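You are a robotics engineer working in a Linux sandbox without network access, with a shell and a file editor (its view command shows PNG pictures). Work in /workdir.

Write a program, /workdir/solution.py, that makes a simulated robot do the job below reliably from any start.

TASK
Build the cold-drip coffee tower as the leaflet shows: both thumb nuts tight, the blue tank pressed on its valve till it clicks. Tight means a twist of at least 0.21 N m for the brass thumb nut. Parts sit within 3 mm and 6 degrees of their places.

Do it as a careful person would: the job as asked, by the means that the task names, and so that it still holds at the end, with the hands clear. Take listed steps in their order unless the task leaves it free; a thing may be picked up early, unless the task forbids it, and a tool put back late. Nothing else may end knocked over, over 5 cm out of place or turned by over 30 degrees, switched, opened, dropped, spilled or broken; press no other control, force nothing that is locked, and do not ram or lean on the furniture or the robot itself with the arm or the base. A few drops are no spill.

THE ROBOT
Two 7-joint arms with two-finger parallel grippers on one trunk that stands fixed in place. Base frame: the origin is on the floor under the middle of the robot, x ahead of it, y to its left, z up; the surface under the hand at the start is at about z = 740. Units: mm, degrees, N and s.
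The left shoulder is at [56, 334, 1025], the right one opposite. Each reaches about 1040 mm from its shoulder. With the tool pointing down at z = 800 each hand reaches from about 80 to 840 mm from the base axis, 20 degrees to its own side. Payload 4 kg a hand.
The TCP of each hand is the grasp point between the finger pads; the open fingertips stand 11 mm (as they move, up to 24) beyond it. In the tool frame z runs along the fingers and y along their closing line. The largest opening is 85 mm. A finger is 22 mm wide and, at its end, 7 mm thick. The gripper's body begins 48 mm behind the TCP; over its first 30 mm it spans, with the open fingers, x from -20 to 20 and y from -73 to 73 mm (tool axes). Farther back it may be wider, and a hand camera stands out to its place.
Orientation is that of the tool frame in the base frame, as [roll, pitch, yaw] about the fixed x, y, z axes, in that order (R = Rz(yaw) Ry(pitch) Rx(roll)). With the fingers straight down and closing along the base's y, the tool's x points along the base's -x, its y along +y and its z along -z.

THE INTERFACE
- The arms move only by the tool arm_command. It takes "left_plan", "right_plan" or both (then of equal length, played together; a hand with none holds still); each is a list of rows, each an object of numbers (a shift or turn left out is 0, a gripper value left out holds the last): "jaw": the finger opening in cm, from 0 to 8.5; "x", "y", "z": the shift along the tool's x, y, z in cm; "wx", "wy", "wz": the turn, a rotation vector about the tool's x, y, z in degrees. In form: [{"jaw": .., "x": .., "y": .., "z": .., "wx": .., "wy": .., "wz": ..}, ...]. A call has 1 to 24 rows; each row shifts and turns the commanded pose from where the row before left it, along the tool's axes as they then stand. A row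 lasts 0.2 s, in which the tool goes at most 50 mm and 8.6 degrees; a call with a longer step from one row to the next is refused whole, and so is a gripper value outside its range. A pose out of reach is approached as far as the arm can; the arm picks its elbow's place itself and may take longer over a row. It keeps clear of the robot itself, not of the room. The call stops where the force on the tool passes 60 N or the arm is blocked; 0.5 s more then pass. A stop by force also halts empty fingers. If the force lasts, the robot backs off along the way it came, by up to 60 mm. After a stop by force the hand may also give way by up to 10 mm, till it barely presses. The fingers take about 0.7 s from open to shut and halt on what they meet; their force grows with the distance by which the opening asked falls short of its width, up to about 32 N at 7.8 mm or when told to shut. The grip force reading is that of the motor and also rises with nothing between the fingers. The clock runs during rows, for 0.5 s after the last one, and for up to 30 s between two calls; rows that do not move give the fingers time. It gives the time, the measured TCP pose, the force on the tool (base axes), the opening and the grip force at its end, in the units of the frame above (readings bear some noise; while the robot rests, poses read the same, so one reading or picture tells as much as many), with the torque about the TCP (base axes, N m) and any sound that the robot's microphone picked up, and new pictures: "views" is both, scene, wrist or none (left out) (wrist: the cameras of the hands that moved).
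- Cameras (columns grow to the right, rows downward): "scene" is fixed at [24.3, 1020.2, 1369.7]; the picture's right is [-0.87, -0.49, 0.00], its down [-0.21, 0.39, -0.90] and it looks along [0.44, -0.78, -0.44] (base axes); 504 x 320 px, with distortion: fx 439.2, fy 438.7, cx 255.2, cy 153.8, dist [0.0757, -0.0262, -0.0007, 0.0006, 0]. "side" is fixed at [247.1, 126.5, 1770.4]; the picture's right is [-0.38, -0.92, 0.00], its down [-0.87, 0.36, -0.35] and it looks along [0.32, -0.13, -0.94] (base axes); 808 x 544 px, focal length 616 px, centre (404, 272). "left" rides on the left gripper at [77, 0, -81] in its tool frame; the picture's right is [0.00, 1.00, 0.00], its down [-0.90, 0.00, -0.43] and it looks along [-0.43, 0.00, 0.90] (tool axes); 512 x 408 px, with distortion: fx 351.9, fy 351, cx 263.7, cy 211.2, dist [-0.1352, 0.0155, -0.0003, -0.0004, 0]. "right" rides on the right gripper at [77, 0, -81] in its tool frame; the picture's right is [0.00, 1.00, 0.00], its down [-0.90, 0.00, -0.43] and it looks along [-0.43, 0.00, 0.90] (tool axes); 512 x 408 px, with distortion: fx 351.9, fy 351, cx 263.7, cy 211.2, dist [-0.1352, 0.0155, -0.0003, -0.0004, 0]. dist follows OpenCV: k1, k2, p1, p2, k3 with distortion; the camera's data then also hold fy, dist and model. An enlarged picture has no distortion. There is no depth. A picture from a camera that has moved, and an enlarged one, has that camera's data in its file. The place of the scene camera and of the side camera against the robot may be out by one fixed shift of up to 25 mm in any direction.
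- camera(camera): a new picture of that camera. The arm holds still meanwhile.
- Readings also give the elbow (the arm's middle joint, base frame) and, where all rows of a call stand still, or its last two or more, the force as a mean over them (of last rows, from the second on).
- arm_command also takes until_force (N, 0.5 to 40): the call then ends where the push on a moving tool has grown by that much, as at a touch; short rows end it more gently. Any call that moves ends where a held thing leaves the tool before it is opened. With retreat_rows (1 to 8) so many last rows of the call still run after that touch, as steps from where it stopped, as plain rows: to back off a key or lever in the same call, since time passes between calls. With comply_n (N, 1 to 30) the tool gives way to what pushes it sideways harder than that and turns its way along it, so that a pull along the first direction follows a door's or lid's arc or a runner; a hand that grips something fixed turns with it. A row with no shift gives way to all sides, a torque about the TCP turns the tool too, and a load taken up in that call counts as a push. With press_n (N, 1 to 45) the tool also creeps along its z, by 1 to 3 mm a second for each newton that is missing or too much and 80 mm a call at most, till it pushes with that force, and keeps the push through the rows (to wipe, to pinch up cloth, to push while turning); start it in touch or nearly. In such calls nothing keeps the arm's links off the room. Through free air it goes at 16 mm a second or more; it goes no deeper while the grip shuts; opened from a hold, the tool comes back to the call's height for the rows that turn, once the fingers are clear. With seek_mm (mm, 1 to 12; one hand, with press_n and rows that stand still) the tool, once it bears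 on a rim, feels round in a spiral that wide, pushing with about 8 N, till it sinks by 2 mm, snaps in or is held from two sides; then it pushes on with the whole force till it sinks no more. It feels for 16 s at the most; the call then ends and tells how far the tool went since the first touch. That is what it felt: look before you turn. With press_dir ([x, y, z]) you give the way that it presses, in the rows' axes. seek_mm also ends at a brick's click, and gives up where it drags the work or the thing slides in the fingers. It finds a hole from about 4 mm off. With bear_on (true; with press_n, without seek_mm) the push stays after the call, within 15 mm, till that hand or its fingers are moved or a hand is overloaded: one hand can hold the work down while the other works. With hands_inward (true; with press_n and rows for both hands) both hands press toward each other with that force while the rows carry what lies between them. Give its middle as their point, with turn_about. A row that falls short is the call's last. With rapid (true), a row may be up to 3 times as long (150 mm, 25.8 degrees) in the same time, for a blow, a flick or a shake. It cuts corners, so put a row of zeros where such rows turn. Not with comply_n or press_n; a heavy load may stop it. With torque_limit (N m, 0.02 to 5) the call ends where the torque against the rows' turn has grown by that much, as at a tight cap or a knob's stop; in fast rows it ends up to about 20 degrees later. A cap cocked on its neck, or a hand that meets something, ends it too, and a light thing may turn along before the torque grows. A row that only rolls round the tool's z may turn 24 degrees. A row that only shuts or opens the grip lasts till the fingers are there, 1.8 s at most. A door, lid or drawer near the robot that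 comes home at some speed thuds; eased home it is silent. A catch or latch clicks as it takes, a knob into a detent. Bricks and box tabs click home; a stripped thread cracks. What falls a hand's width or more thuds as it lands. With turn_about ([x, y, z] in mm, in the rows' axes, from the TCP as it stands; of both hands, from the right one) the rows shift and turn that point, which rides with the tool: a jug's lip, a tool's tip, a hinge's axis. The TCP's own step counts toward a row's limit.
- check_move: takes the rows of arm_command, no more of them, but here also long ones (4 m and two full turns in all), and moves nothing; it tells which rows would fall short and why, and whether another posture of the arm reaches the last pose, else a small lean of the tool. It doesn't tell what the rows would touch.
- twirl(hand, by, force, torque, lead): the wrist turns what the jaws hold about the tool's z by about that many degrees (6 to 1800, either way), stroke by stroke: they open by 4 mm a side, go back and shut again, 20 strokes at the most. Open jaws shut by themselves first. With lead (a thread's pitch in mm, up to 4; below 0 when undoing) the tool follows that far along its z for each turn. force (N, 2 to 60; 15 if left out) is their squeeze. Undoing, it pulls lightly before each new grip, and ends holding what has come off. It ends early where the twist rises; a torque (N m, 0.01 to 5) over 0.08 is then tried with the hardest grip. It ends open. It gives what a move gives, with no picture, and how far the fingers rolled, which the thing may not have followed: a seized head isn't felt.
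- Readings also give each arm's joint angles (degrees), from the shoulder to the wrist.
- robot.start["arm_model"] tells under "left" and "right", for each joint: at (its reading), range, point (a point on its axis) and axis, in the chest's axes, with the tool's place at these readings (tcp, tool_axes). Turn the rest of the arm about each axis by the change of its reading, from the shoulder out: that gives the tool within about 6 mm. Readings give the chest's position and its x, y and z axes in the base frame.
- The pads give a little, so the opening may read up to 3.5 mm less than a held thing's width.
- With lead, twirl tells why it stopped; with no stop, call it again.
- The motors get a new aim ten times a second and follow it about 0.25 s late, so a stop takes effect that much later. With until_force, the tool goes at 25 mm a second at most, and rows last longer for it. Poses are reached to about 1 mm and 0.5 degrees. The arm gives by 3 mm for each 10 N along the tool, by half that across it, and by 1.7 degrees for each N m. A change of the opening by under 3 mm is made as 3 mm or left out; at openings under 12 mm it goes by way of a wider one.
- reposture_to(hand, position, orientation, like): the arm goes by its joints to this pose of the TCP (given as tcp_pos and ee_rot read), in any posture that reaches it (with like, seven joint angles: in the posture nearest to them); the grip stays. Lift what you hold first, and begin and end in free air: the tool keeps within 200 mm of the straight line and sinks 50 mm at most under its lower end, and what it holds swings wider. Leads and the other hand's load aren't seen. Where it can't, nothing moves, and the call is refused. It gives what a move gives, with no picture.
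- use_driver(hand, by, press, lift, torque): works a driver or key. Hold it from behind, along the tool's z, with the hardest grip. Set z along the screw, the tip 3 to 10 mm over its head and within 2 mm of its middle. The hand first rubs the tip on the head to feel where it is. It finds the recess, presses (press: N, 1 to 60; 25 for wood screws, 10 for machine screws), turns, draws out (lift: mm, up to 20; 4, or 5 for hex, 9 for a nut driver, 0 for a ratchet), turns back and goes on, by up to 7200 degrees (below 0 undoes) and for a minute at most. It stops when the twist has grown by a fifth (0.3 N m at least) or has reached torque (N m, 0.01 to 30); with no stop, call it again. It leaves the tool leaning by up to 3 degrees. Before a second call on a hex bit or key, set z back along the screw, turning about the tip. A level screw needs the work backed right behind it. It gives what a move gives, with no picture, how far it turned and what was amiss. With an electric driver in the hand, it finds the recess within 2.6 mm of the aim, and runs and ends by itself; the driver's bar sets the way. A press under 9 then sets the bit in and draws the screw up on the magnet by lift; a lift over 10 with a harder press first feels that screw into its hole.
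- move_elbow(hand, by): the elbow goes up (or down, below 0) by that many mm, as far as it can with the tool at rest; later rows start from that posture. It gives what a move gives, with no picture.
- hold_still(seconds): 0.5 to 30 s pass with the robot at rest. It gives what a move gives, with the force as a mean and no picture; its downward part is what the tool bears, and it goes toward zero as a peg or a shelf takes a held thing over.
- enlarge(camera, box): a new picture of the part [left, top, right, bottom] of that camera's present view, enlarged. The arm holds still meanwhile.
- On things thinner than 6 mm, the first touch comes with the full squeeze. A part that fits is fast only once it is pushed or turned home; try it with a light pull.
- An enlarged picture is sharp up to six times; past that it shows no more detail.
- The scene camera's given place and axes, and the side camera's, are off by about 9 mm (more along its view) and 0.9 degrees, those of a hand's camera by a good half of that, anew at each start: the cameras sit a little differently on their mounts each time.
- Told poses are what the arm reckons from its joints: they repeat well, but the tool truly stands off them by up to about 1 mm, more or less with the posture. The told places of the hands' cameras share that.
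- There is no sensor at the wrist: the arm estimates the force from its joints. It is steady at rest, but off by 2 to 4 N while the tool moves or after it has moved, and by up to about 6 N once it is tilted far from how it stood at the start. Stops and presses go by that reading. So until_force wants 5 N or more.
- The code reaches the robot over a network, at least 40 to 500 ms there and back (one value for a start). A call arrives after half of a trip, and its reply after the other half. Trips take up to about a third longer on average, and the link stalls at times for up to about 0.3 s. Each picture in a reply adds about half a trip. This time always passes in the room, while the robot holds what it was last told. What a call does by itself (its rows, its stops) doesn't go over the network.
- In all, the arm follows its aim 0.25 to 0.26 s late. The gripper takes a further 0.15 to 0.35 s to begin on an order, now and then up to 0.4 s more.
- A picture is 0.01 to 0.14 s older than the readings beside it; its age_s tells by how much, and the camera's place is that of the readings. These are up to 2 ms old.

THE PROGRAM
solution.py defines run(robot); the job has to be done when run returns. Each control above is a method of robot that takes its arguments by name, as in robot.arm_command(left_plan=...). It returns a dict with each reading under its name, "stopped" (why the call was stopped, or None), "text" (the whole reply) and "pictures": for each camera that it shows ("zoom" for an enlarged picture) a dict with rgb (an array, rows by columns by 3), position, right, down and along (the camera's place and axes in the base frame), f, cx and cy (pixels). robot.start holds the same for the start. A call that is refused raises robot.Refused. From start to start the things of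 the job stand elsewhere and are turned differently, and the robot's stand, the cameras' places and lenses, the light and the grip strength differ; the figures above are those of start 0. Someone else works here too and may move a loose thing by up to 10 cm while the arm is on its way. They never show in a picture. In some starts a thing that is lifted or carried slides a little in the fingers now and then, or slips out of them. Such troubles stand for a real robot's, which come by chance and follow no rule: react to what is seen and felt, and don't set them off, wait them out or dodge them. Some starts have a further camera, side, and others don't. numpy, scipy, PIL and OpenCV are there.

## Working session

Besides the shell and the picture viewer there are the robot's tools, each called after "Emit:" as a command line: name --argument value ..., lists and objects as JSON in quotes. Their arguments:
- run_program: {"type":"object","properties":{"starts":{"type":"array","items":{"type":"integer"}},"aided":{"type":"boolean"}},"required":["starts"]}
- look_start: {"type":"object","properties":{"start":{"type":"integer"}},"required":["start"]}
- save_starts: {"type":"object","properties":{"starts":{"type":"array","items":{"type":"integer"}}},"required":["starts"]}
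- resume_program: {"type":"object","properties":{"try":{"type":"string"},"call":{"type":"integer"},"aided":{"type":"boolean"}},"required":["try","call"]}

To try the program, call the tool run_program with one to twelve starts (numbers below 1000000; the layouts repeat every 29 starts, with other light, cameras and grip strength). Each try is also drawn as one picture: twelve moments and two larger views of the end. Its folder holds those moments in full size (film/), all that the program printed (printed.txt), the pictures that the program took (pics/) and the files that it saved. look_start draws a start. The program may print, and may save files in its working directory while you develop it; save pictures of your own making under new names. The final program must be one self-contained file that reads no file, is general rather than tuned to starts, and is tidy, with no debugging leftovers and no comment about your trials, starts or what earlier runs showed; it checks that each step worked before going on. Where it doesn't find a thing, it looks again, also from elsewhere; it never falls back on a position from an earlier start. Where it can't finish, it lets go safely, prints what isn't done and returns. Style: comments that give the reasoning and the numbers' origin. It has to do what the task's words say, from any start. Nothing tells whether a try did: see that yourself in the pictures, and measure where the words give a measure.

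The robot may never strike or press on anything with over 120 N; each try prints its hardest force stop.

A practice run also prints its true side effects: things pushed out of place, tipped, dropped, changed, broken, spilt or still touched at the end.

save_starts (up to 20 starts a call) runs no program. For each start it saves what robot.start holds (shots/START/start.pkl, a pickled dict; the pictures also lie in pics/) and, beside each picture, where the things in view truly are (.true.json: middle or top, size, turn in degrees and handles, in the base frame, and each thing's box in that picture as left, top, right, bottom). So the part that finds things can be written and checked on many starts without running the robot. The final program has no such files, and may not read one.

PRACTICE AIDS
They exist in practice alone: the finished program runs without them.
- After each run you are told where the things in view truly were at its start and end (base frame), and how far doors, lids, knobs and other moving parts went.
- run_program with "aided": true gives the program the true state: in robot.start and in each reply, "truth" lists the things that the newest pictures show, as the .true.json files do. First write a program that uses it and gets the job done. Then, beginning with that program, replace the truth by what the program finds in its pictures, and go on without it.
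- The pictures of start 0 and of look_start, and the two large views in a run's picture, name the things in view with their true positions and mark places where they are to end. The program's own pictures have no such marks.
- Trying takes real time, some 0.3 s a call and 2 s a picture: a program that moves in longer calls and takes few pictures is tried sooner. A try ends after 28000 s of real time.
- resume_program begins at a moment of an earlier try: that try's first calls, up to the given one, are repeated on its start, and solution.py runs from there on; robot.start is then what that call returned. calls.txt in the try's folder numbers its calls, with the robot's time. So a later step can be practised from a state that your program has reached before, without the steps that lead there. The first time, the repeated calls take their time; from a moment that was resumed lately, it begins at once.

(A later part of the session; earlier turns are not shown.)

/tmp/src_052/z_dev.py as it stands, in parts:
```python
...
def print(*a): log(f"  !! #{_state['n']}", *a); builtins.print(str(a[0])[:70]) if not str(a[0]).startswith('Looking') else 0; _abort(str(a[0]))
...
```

View /workdir/runs/052_start20/film.png

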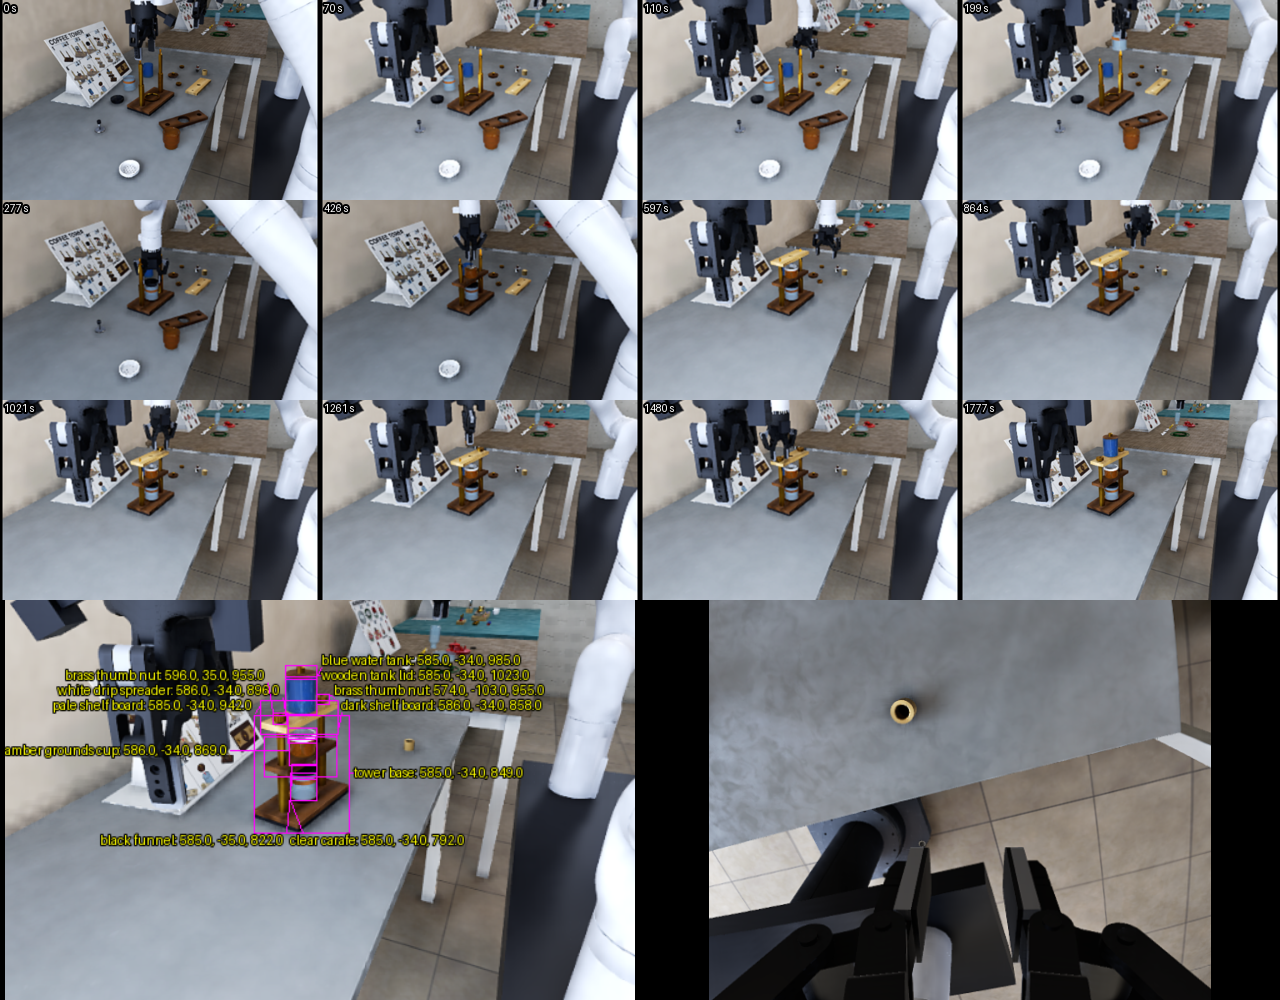

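Emit:
run_program --starts '[49,50,51,52,53,54,55,56,57,4012,5007,7776]'

```text
start 49: the program ran to its end; ended at 1336 s after 545 calls; force stops 0; side effects: none; picture: runs/053_start49/film.png
truly, at the start (base frame, mm): tower base middle [585.0, -34.0, 849.0], turned 81.0 degrees; clear carafe middle [740.0, -116.0, 770.0], turned 14.0 degrees; black funnel middle [727.0, 12.0, 748.0], turned 11.0 degrees; dark shelf board middle [414.0, 55.0, 746.0], turned -129.0 degrees; amber grounds cup middle [410.0, 198.0, 767.0], turned -124.0 degrees; mesh filter middle [670.0, 216.0, 761.0], turned -151.0 degrees; white drip spreader middle [479.0, 344.0, 747.0], turned -39.0 degrees; pale shelf board middle [439.0, -262.0, 746.0], turned 81.0 degrees; steel drip valve middle [495.0, -448.0, 761.0], turned 64.0 degrees; wooden tank lid middle [599.0, -338.0, 752.0], turned -116.0 degrees; brass thumb nut middle [535.0, -242.0, 747.0], turned -83.0 degrees; brass thumb nut middle [596.0, -478.0, 747.0], turned -111.0 degrees; blue water tank middle [728.0, -296.0, 773.0], turned -32.0 degrees
truly, at the end (base frame, mm): tower base middle [585.0, -34.0, 849.0], turned 81.0 degrees; clear carafe middle [585.0, -34.0, 792.0], turned 35.0 degrees; black funnel middle [585.0, -34.0, 822.0], turned -21.0 degrees; dark shelf board middle [586.0, -34.0, 858.0], turned -99.0 degrees; amber grounds cup middle [585.0, -34.0, 869.0], turned -148.0 degrees; mesh filter middle [585.0, -35.0, 866.0], turned -175.0 degrees; white drip spreader middle [586.0, -34.0, 896.0], turned -71.0 degrees; pale shelf board middle [586.0, -35.0, 942.0], turned 81.0 degrees; steel drip valve middle [586.0, -34.0, 947.0], turned 114.0 degrees; wooden tank lid middle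 [585.0, -33.0, 1023.0], turned -95.0 degrees; brass thumb nut middle [574.0, -103.0, 955.0], turned -102.0 degrees; brass thumb nut middle [596.0, 35.0, 955.0], turned -94.0 degrees; blue water tank middle [586.0, -34.0, 985.0], turned -4.0 degrees
The tower stands, with both nuts tight and the tank clicked home.

start 50: the program ran to its end; ended at 1128 s after 494 calls; force stops 0; side effects: none; picture: runs/053_start50/film.png
truly, at the start (base frame, mm): tower base middle [623.0, 68.0, 849.0], turned -88.0 degrees; clear carafe middle [709.0, 311.0, 770.0], turned 3.0 degrees; black funnel middle [446.0, 380.0, 748.0], turned 156.0 degrees; dark shelf board middle [707.0, 511.0, 746.0], turned -16.0 degrees; amber grounds cup middle [744.0, 10.0, 767.0], turned -83.0 degrees; mesh filter middle [535.0, 378.0, 761.0], turned -18.0 degrees; white drip spreader middle [485.0, 145.0, 747.0], turned -114.0 degrees; pale shelf board middle [604.0, -210.0, 746.0], turned -89.0 degrees; steel drip valve middle [452.0, 26.0, 761.0], turned -59.0 degrees; wooden tank lid middle [707.0, -193.0, 752.0], turned -18.0 degrees; brass thumb nut middle [510.0, -66.0, 747.0], turned -165.0 degrees; brass thumb nut middle [496.0, -172.0, 747.0], turned 86.0 degrees; blue water tank middle [668.0, -379.0, 773.0], turned -173.0 degrees
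truly, at the end (base frame, mm): tower base middle [623.0, 68.0, 849.0], turned -88.0 degrees; clear carafe middle [623.0, 68.0, 792.0], turned -39.0 degrees; black funnel middle [622.0, 68.0, 822.0], turned 135.0 degrees; dark shelf board middle [622.0, 67.0, 858.0], turned -88.0 degrees; amber grounds cup middle [622.0, 68.0, 869.0], turned -104.0 degrees; mesh filter middle [622.0, 69.0, 866.0], turned -39.0 degrees; white drip spreader middle [622.0, 69.0, 896.0], turned -113.0 degrees; pale shelf board middle [622.0, 68.0, 942.0], turned -88.0 degrees; steel drip valve middle [622.0, 68.0, 947.0], turned -42.0 degrees; wooden tank lid middle [622.0, 67.0, 1023.0], turned -1.0 degrees; brass thumb nut middle [620.0, 138.0, 955.0], turned 168.0 degrees; brass thumb nut middle [625.0, -2.0, 955.0], turned 79.0 degrees; blue water tank middle [622.0, 68.0, 985.0], turned -141.0 degrees
The tower stands, with both nuts tight and the tank clicked home.

start 51: the program ran to its end; ended at 1882 s after 812 calls; force stops 0; side effects: none; picture: runs/053_start51/film.png
truly, at the start (base frame, mm): tower base middle [706.0, -205.0, 849.0], turned 137.0 degrees; clear carafe middle [562.0, 75.0, 770.0], turned -8.0 degrees; black funnel middle [685.0, 33.0, 748.0], turned 100.0 degrees; dark shelf board middle [532.0, 228.0, 746.0], turned -118.0 degrees; amber grounds cup middle [779.0, 9.0, 767.0], turned -76.0 degrees; mesh filter middle [746.0, 300.0, 761.0], turned -146.0 degrees; white drip spreader middle [772.0, 157.0, 747.0], turned -72.0 degrees; pale shelf board middle [545.0, -601.0, 746.0], turned 172.0 degrees; steel drip valve middle [535.0, -82.0, 761.0], turned 10.0 degrees; wooden tank lid middle [600.0, -456.0, 752.0], turned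 -134.0 degrees; brass thumb nut middle [461.0, -256.0, 747.0], turned 148.0 degrees; brass thumb nut middle [432.0, -419.0, 747.0], turned -153.0 degrees; blue water tank middle [788.0, -410.0, 773.0], turned 174.0 degrees
truly, at the end (base frame, mm): tower base middle [680.0, -241.0, 849.0], turned 113.0 degrees; clear carafe middle [680.0, -241.0, 792.0], turned -83.0 degrees; black funnel middle [681.0, -240.0, 822.0], turned 40.0 degrees; dark shelf board middle [680.0, -241.0, 858.0], turned 112.0 degrees; amber grounds cup middle [680.0, -240.0, 869.0], turned -137.0 degrees; mesh filter middle [679.0, -240.0, 866.0], turned 94.0 degrees; white drip spreader middle [679.0, -240.0, 896.0], turned -133.0 degrees; pale shelf board middle [679.0, -241.0, 942.0], turned 112.0 degrees; steel drip valve middle [680.0, -241.0, 947.0], turned -20.0 degrees; wooden tank lid middle [680.0, -242.0, 1023.0], turned -126.0 degrees; brass thumb nut middle [653.0, -176.0, 955.0], turned 119.0 degrees; brass thumb nut middle [707.0, -305.0, 955.0], turned 176.0 degrees; blue water tank middle [680.0, -241.0, 985.0], turned -170.0 degrees
Looking again: the left arm stopped on its way: stopped in row 12 (left hand): the held thing left the tool; the commanded pose is now the measured one.
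Looking again: the left arm stopped on its way up: stopped in row 7 (left hand): the held thing left the tool; the commanded pose is now the measured one.
The tower stands, with both nuts tight and the tank clicked home.

start 52: the program ran to its end; ended at 1146 s after 488 calls; force stops 0; side effects: none; picture: runs/053_start52/film.png
truly, at the start (base frame, mm): tower base middle [471.0, 58.0, 849.0], turned 26.0 degrees; clear carafe middle [404.0, 380.0, 770.0], turned -47.0 degrees; black funnel middle [733.0, 224.0, 748.0], turned -148.0 degrees; dark shelf board middle [509.0, 490.0, 746.0], turned -17.0 degrees; amber grounds cup middle [688.0, 130.0, 767.0], turned -10.0 degrees; mesh filter middle [542.0, 335.0, 761.0], turned -97.0 degrees; white drip spreader middle [431.0, 210.0, 747.0], turned 58.0 degrees; pale shelf board middle [490.0, -144.0, 746.0], turned 54.0 degrees; steel drip valve middle [445.0, -321.0, 761.0], turned -52.0 degrees; wooden tank lid middle [346.0, -138.0, 752.0], turned 108.0 degrees; brass thumb nut middle [633.0, 39.0, 747.0], turned -23.0 degrees; brass thumb nut middle [560.0, -273.0, 747.0], turned 174.0 degrees; blue water tank middle [632.0, -244.0, 773.0], turned 5.0 degrees
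truly, at the end (base frame, mm): tower base middle [471.0, 58.0, 849.0], turned 26.0 degrees; clear carafe middle [471.0, 58.0, 792.0], turned -43.0 degrees; black funnel middle [470.0, 58.0, 822.0], turned 163.0 degrees; dark shelf board middle [471.0, 58.0, 858.0], turned 26.0 degrees; amber grounds cup middle [470.0, 58.0, 869.0], turned 2.0 degrees; mesh filter middle [471.0, 58.0, 866.0], turned -108.0 degrees; white drip spreader middle [471.0, 58.0, 896.0], turned 54.0 degrees; pale shelf board middle [471.0, 58.0, 942.0], turned 26.0 degrees; steel drip valve middle [471.0, 59.0, 947.0], turned -71.0 degrees; wooden tank lid middle [471.0, 58.0, 1023.0], turned 142.0 degrees; brass thumb nut middle [408.0, 27.0, 955.0], turned -16.0 degrees; brass thumb nut middle [533.0, 89.0, 955.0], turned 175.0 degrees; blue water tank middle [471.0, 59.0, 985.0], turned 31.0 degrees
The tower stands, with both nuts tight and the tank clicked home.

start 53: the program ran to its end; ended at 1391 s after 529 calls; force stops 0; side effects: none; picture: runs/053_start53/film.png
truly, at the start (base frame, mm): tower base middle [627.0, -127.0, 849.0], turned 3.0 degrees; clear carafe middle [473.0, 51.0, 770.0], turned -13.0 degrees; black funnel middle [437.0, 199.0, 748.0], turned 31.0 degrees; dark shelf board middle [440.0, -130.0, 746.0], turned -80.0 degrees; amber grounds cup middle [653.0, 70.0, 767.0], turned -65.0 degrees; mesh filter middle [574.0, 20.0, 761.0], turned 14.0 degrees; white drip spreader middle [707.0, 217.0, 747.0], turned 44.0 degrees; pale shelf board middle [586.0, -312.0, 746.0], turned -13.0 degrees; steel drip valve middle [433.0, -449.0, 761.0], turned 76.0 degrees; wooden tank lid middle [587.0, -520.0, 752.0], turned -130.0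 degrees; brass thumb nut middle [384.0, 8.0, 747.0], turned -22.0 degrees; brass thumb nut middle [758.0, -416.0, 747.0], turned 61.0 degrees; blue water tank middle [382.0, -312.0, 773.0], turned 2.0 degrees; leaflet middle [870.0, -73.0, 873.0], turned -96.0 degrees
truly, at the end (base frame, mm): tower base middle [602.0, -124.0, 849.0], turned 3.0 degrees; clear carafe middle [603.0, -124.0, 792.0], turned -24.0 degrees; black funnel middle [603.0, -124.0, 822.0], turned 20.0 degrees; dark shelf board middle [603.0, -124.0, 858.0], turned -177.0 degrees; amber grounds cup middle [603.0, -124.0, 869.0], turned -62.0 degrees; mesh filter middle [602.0, -123.0, 866.0], turned 2.0 degrees; white drip spreader middle [602.0, -124.0, 896.0], turned 40.0 degrees; pale shelf board middle [602.0, -124.0, 942.0], turned 4.0 degrees; steel drip valve middle [603.0, -124.0, 947.0], turned 162.0 degrees; wooden tank lid middle [602.0, -124.0, 1023.0], turned -96.0 degrees; brass thumb nut middle [532.0, -129.0, 955.0], turned -66.0 degrees; brass thumb nut middle [672.0, -120.0, 955.0], turned 81.0 degrees; blue water tank middle [603.0, -124.0, 985.0], turned -2.0 degrees
The tower stands, with both nuts tight and the tank clicked home.

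start 54: the program ran to its end; ended at 1414 s after 588 calls; force stops 0; side effects: none; picture: runs/053_start54/film.png
truly, at the start (base frame, mm): tower base middle [450.0, -12.0, 849.0], turned -154.0 degrees; clear carafe middle [530.0, -180.0, 770.0], turned 149.0 degrees; black funnel middle [627.0, -10.0, 748.0], turned -31.0 degrees; dark shelf board middle [635.0, 156.0, 746.0], turned -87.0 degrees; amber grounds cup middle [778.0, 234.0, 767.0], turned 2.0 degrees; mesh filter middle [729.0, 73.0, 761.0], turned 122.0 degrees; white drip spreader middle [516.0, 319.0, 747.0], turned -146.0 degrees; pale shelf board middle [705.0, -165.0, 746.0], turned 68.0 degrees; steel drip valve middle [447.0, -182.0, 761.0], turned -21.0 degrees; wooden tank lid middle [665.0, -437.0, 752.0], turned -87.0 degrees; brass thumb nut middle [528.0, -303.0, 747.0], turned 18.0 degrees; brass thumb nut middle [668.0, -309.0, 747.0], turned -38.0 degrees; blue water tank middle [597.0, -327.0, 773.0], turned -13.0 degrees
truly, at the end (base frame, mm): tower base middle [450.0, -12.0, 849.0], turned -154.0 degrees; clear carafe middle [451.0, -12.0, 792.0], turned -164.0 degrees; black funnel middle [451.0, -12.0, 822.0], turned -30.0 degrees; dark shelf board middle [451.0, -12.0, 858.0], turned 26.0 degrees; amber grounds cup middle [451.0, -13.0, 869.0], turned 4.0 degrees; mesh filter middle [452.0, -13.0, 866.0], turned 125.0 degrees; white drip spreader middle [451.0, -13.0, 896.0], turned -143.0 degrees; pale shelf board middle [451.0, -13.0, 942.0], turned 25.0 degrees; steel drip valve middle [451.0, -13.0, 947.0], turned -18.0 degrees; wooden tank lid middle [450.0, -13.0, 1023.0], turned -39.0 degrees; brass thumb nut middle [387.0,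 -43.0, 955.0], turned 66.0 degrees; brass thumb nut middle [513.0, 18.0, 955.0], turned -10.0 degrees; blue water tank middle [451.0, -13.0, 985.0], turned 20.0 degrees
Looking again: the carafe is not where it should be.
Looking again: the right arm stopped on its way up: stopped in row 7 (right hand): the held thing left the tool; the commanded pose is now the measured one.
The tower stands, with both nuts tight and the tank clicked home.

start 55: the program ran to its end; ended at 1320 s after 557 calls; force stops 0; side effects: none; picture: runs/053_start55/film.png
truly, at the start (base frame, mm): tower base middle [516.0, -88.0, 849.0], turned -26.0 degrees; clear carafe middle [718.0, 46.0, 770.0], turned -31.0 degrees; black funnel middle [427.0, 284.0, 748.0], turned 77.0 degrees; dark shelf board middle [452.0, 94.0, 746.0], turned 159.0 degrees; amber grounds cup middle [716.0, -52.0, 767.0], turned 139.0 degrees; mesh filter middle [589.0, 271.0, 761.0], turned 82.0 degrees; white drip spreader middle [721.0, 302.0, 747.0], turned 97.0 degrees; pale shelf board middle [684.0, -464.0, 746.0], turned 21.0 degrees; steel drip valve middle [410.0, -240.0, 761.0], turned -50.0 degrees; wooden tank lid middle [678.0, -333.0, 752.0], turned 6.0 degrees; brass thumb nut middle [392.0, -522.0, 747.0], turned 79.0 degrees; brass thumb nut middle [616.0, -242.0, 747.0], turned 154.0 degrees; blue water tank middle [538.0, -312.0, 773.0], turned -23.0 degrees
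truly, at the end (base frame, mm): tower base middle [516.0, -88.0, 849.0], turned -26.0 degrees; clear carafe middle [517.0, -89.0, 792.0], turned -56.0 degrees; black funnel middle [517.0, -89.0, 822.0], turned 44.0 degrees; dark shelf board middle [516.0, -89.0, 858.0], turned 154.0 degrees; amber grounds cup middle [517.0, -89.0, 869.0], turned 130.0 degrees; mesh filter middle [518.0, -88.0, 866.0], turned 55.0 degrees; white drip spreader middle [517.0, -89.0, 896.0], turned 56.0 degrees; pale shelf board middle [516.0, -88.0, 942.0], turned -26.0 degrees; steel drip valve middle [516.0, -88.0, 947.0], turned -32.0 degrees; wooden tank lid middle [517.0, -88.0, 1023.0], turned 51.0 degrees; brass thumb nut middle [579.0, -119.0, 955.0], turned 87.0 degrees; brass thumb nut middle [453.0, -57.0, 955.0], turned 144.0 degrees; blue water tank middle [516.0, -88.0, 985.0], turned -11.0 degrees
Looking again: the right arm stopped on its way: stopped in row 7 (right hand): the held thing left the tool; the commanded pose is now the measured one.
The tower stands, with both nuts tight and the tank clicked home.

start 56: the program ran to its end; ended at 2480 s after 751 calls; force stops 0; side effects: none; picture: runs/053_start56/film.png
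truly, at the start (base frame, mm): tower base middle [449.0, -146.0, 849.0], turned -45.0 degrees; clear carafe middle [671.0, -10.0, 770.0], turned -69.0 degrees; black funnel middle [600.0, 91.0, 748.0], turned 78.0 degrees; dark shelf board middle [557.0, 383.0, 746.0], turned -1.0 degrees; amber grounds cup middle [709.0, 419.0, 767.0], turned 176.0 degrees; mesh filter middle [665.0, -95.0, 761.0], turned -106.0 degrees; white drip spreader middle [711.0, 173.0, 747.0], turned 15.0 degrees; pale shelf board middle [528.0, -419.0, 746.0], turned 101.0 degrees; steel drip valve middle [397.0, -320.0, 761.0], turned -112.0 degrees; wooden tank lid middle [728.0, -312.0, 752.0], turned 96.0 degrees; brass thumb nut middle [491.0, 55.0, 747.0], turned -33.0 degrees; brass thumb nut middle [601.0, -119.0, 747.0], turned -72.0 degrees; blue water tank middle [652.0, -205.0, 773.0], turned -76.0 degrees
truly, at the end (base frame, mm): tower base middle [449.0, -146.0, 849.0], turned -45.0 degrees; clear carafe middle [449.0, -146.0, 792.0], turned -78.0 degrees; black funnel middle [448.0, -146.0, 822.0], turned 33.0 degrees; dark shelf board middle [449.0, -146.0, 858.0], turned -45.0 degrees; amber grounds cup middle [449.0, -145.0, 869.0], turned 114.0 degrees; mesh filter middle [449.0, -145.0, 866.0], turned -127.0 degrees; white drip spreader middle [449.0, -145.0, 896.0], turned 3.0 degrees; pale shelf board middle [448.0, -146.0, 942.0], turned 136.0 degrees; steel drip valve middle [449.0, -145.0, 947.0], turned -105.0 degrees; wooden tank lid middle [449.0, -145.0, 1023.0], turned 126.0 degrees; brass thumb nut middle [399.0, -97.0, 955.0], turned -65.0 degrees; brass thumb nut middle [499.0, -195.0, 955.0], turned -120.0 degrees; blue water tank middle [449.0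, -145.0, 985.0], turned -61.0 degrees
Looking again: the left arm stopped on its way up: stopped in row 7 (left hand): the held thing left the tool; the commanded pose is now the measured one.
Looking again: the left arm stopped on its way up: stopped in row 7 (left hand): the held thing left the tool; the commanded pose is now the measured one.
The tower stands, with both nuts tight and the tank clicked home.

start 57: the program ran to its end; ended at 1636 s after 610 calls; force stops 0; side effects: none; picture: runs/053_start57/film.png
truly, at the start (base frame, mm): tower base middle [494.0, 54.0, 849.0], turned -41.0 degrees; clear carafe middle [396.0, 305.0, 770.0], turned -11.0 degrees; black funnel middle [772.0, 353.0, 748.0], turned -56.0 degrees; dark shelf board middle [521.0, 441.0, 746.0], turned 56.0 degrees; amber grounds cup middle [682.0, -52.0, 767.0], turned 30.0 degrees; mesh filter middle [672.0, 111.0, 761.0], turned -36.0 degrees; white drip spreader middle [721.0, 237.0, 747.0], turned 109.0 degrees; pale shelf board middle [507.0, -357.0, 746.0], turned 105.0 degrees; steel drip valve middle [615.0, -369.0, 761.0], turned -61.0 degrees; wooden tank lid middle [741.0, -309.0, 752.0], turned 57.0 degrees; brass thumb nut middle [462.0, -171.0, 747.0], turned 103.0 degrees; brass thumb nut middle [489.0, -112.0, 747.0], turned 155.0 degrees; blue water tank middle [640.0, -175.0, 773.0], turned 13.0 degrees
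truly, at the end (base frame, mm): tower base middle [494.0, 54.0, 849.0], turned -41.0 degrees; clear carafe middle [495.0, 53.0, 792.0], turned -65.0 degrees; black funnel middle [495.0, 54.0, 822.0], turned -134.0 degrees; dark shelf board middle [495.0, 54.0, 858.0], turned -41.0 degrees; amber grounds cup middle [495.0, 55.0, 869.0], turned 102.0 degrees; mesh filter middle [495.0, 55.0, 866.0], turned -54.0 degrees; white drip spreader middle [495.0, 55.0, 896.0], turned 68.0 degrees; pale shelf board middle [494.0, 54.0, 942.0], turned 139.0 degrees; steel drip valve middle [495.0, 55.0, 947.0], turned -23.0 degrees; wooden tank lid middle [495.0, 55.0, 1023.0], turned 103.0 degrees; brass thumb nut middle [547.0, 8.0, 955.0], turned 99.0 degrees; brass thumb nut middle [441.0, 99.0, 955.0], turned 164.0 degrees; blue water tank middle [495.0, 55.0, 985.0], turned 39.0 degrees
Looking again: the nut is not where it should be.
Looking again: the right arm stopped on its way: stopped in row 9 (right hand): the held thing left the tool; the commanded pose is now the measured one.
The tower stands, with both nuts tight and the tank clicked home.

start 4012: the program ran to its end; ended at 1202 s after 535 calls; force stops 0; side effects: none; picture: runs/053_start4012/film.png
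truly, at the start (base frame, mm): tower base middle [593.0, -240.0, 849.0], turned 12.0 degrees; clear carafe middle [411.0, -209.0, 770.0], turned -174.0 degrees; black funnel middle [437.0, 176.0, 748.0], turned -118.0 degrees; dark shelf board middle [583.0, 89.0, 746.0], turned 84.0 degrees; amber grounds cup middle [402.0, -61.0, 767.0], turned -24.0 degrees; mesh filter middle [719.0, 381.0, 761.0], turned -115.0 degrees; white drip spreader middle [533.0, 321.0, 747.0], turned -146.0 degrees; pale shelf board middle [537.0, -421.0, 746.0], turned -138.0 degrees; steel drip valve middle [400.0, -310.0, 761.0], turned -103.0 degrees; wooden tank lid middle [675.0, 29.0, 752.0], turned -85.0 degrees; brass thumb nut middle [529.0, -109.0, 747.0], turned 164.0 degrees; brass thumb nut middle [707.0, -380.0, 747.0], turned -109.0 degrees; blue water tank middle [698.0, 122.0, 773.0], turned -142.0 degrees
truly, at the end (base frame, mm): tower base middle [593.0, -241.0, 849.0], turned 12.0 degrees; clear carafe middle [593.0, -240.0, 792.0], turned -168.0 degrees; black funnel middle [593.0, -240.0, 822.0], turned -120.0 degrees; dark shelf board middle [593.0, -241.0, 858.0], turned 13.0 degrees; amber grounds cup middle [593.0, -241.0, 869.0], turned -64.0 degrees; mesh filter middle [594.0, -241.0, 866.0], turned 166.0 degrees; white drip spreader middle [593.0, -241.0, 896.0], turned -178.0 degrees; pale shelf board middle [593.0, -241.0, 942.0], turned -168.0 degrees; steel drip valve middle [593.0, -241.0, 947.0], turned -144.0 degrees; wooden tank lid middle [593.0, -242.0, 1023.0], turned -96.0 degrees; brass thumb nut middle [525.0, -256.0, 955.0], turned 125.0 degrees; brass thumb nut middle [661.0, -226.0, 955.0], turned -126.0 degrees; blue water tank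 middle [593.0, -241.0, 985.0], turned -161.0 degrees
The tower stands, with both nuts tight and the tank clicked home.

start 5007: the program ran to its end; ended at 1229 s after 511 calls; force stops 0; side effects: none; picture: runs/053_start5007/film.png
truly, at the start (base frame, mm): tower base middle [557.0, -62.0, 849.0], turned -97.0 degrees; clear carafe middle [514.0, 165.0, 770.0], turned -33.0 degrees; black funnel middle [440.0, 80.0, 748.0], turned -92.0 degrees; dark shelf board middle [667.0, 188.0, 746.0], turned -77.0 degrees; amber grounds cup middle [719.0, 3.0, 767.0], turned -81.0 degrees; mesh filter middle [378.0, 257.0, 761.0], turned -142.0 degrees; white drip spreader middle [495.0, 259.0, 747.0], turned 63.0 degrees; pale shelf board middle [604.0, -426.0, 746.0], turned -118.0 degrees; steel drip valve middle [728.0, -308.0, 761.0], turned -103.0 degrees; wooden tank lid middle [677.0, -102.0, 752.0], turned 115.0 degrees; brass thumb nut middle [449.0, -29.0, 747.0], turned -124.0 degrees; brass thumb nut middle [470.0, -531.0, 747.0], turned -115.0 degrees; blue water tank middle [431.0, -119.0, 773.0], turned -122.0 degrees; leaflet middle [895.0, -133.0, 873.0], turned -83.0 degrees
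truly, at the end (base frame, mm): tower base middle [556.0, -62.0, 849.0], turned -97.0 degrees; clear carafe middle [556.0, -62.0, 792.0], turned -40.0 degrees; black funnel middle [557.0, -63.0, 822.0], turned -91.0 degrees; dark shelf board middle [556.0, -62.0, 858.0], turned -97.0 degrees; amber grounds cup middle [555.0, -62.0, 869.0], turned -65.0 degrees; mesh filter middle [555.0, -62.0, 866.0], turned -171.0 degrees; white drip spreader middle [556.0, -62.0, 896.0], turned 41.0 degrees; pale shelf board middle [556.0, -62.0, 942.0], turned -97.0 degrees; steel drip valve middle [557.0, -62.0, 947.0], turned -72.0 degrees; wooden tank lid middle [557.0, -62.0, 1023.0], turned 123.0 degrees; brass thumb nut middle [548.0, -131.0, 955.0], turned 171.0 degrees; brass thumb nut middle [565.0, 8.0, 955.0], turned -81.0 degrees; blue water tank middle [557.0, -62.0, 985.0], turned -167.0 degrees
The tower stands, with both nuts tight and the tank clicked home.

start 7776: the program ran to its end; ended at 1431 s after 598 calls; force stops 0; side effects: none; picture: runs/053_start7776/film.png
truly, at the start (base frame, mm): tower base middle [520.0, -47.0, 849.0], turned -71.0 degrees; clear carafe middle [586.0, 113.0, 770.0], turned 2.0 degrees; black funnel middle [796.0, 382.0, 748.0], turned 123.0 degrees; dark shelf board middle [548.0, 285.0, 746.0], turned 66.0 degrees; amber grounds cup middle [703.0, 89.0, 767.0], turned -38.0 degrees; mesh filter middle [676.0, -52.0, 761.0], turned -156.0 degrees; white drip spreader middle [719.0, 199.0, 747.0], turned 30.0 degrees; pale shelf board middle [702.0, -317.0, 746.0], turned -94.0 degrees; steel drip valve middle [594.0, -344.0, 761.0], turned 45.0 degrees; wooden tank lid middle [460.0, -237.0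, 752.0], turned -53.0 degrees; brass thumb nut middle [470.0, -346.0, 747.0], turned -7.0 degrees; brass thumb nut middle [421.0, -366.0, 747.0], turned -7.0 degrees; blue water tank middle [656.0, -169.0, 773.0], turned 172.0 degrees
truly, at the end (base frame, mm): tower base middle [520.0, -47.0, 849.0], turned -71.0 degrees; clear carafe middle [520.0, -48.0, 792.0], turned 14.0 degrees; black funnel middle [520.0, -48.0, 822.0], turned 90.0 degrees; dark shelf board middle [520.0, -47.0, 858.0], turned -71.0 degrees; amber grounds cup middle [519.0, -47.0, 869.0], turned -51.0 degrees; mesh filter middle [520.0, -47.0, 866.0], turned -130.0 degrees; white drip spreader middle [520.0, -46.0, 896.0], turned -19.0 degrees; pale shelf board middle [519.0, -47.0, 942.0], turned -71.0 degrees; steel drip valve middle [520.0, -47.0, 947.0], turned 56.0 degrees; wooden tank lid middle [520.0, -46.0, 1023.0], turned -48.0 degrees; brass thumb nut middle [497.0, 19.0, 955.0], turned 28.0 degrees; brass thumb nut middle [543.0, -113.0, 955.0], turned -3.0 degrees; blue water tank middle [520.0, -47.0, 985.0], turned -171.0 degrees
Looking again: the left arm stopped on its way up: stopped in row 7 (left hand): the held thing left the tool; the commanded pose is now the measured one.
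The tower stands, with both nuts tight and the tank clicked home.
```

```bash
cd /workdir && md5sum solution.py && wc -l solution.py && python3 -c "import ast;ast.parse(open('solution.py').read());print('parses')" && grep -nE "open\(|truth|pickle|np\.load|imread|imwrite" solution.py | head
```

```text
869745e56aad783de68318bbbdf94c3e  solution.py
2089 solution.py
parses
```

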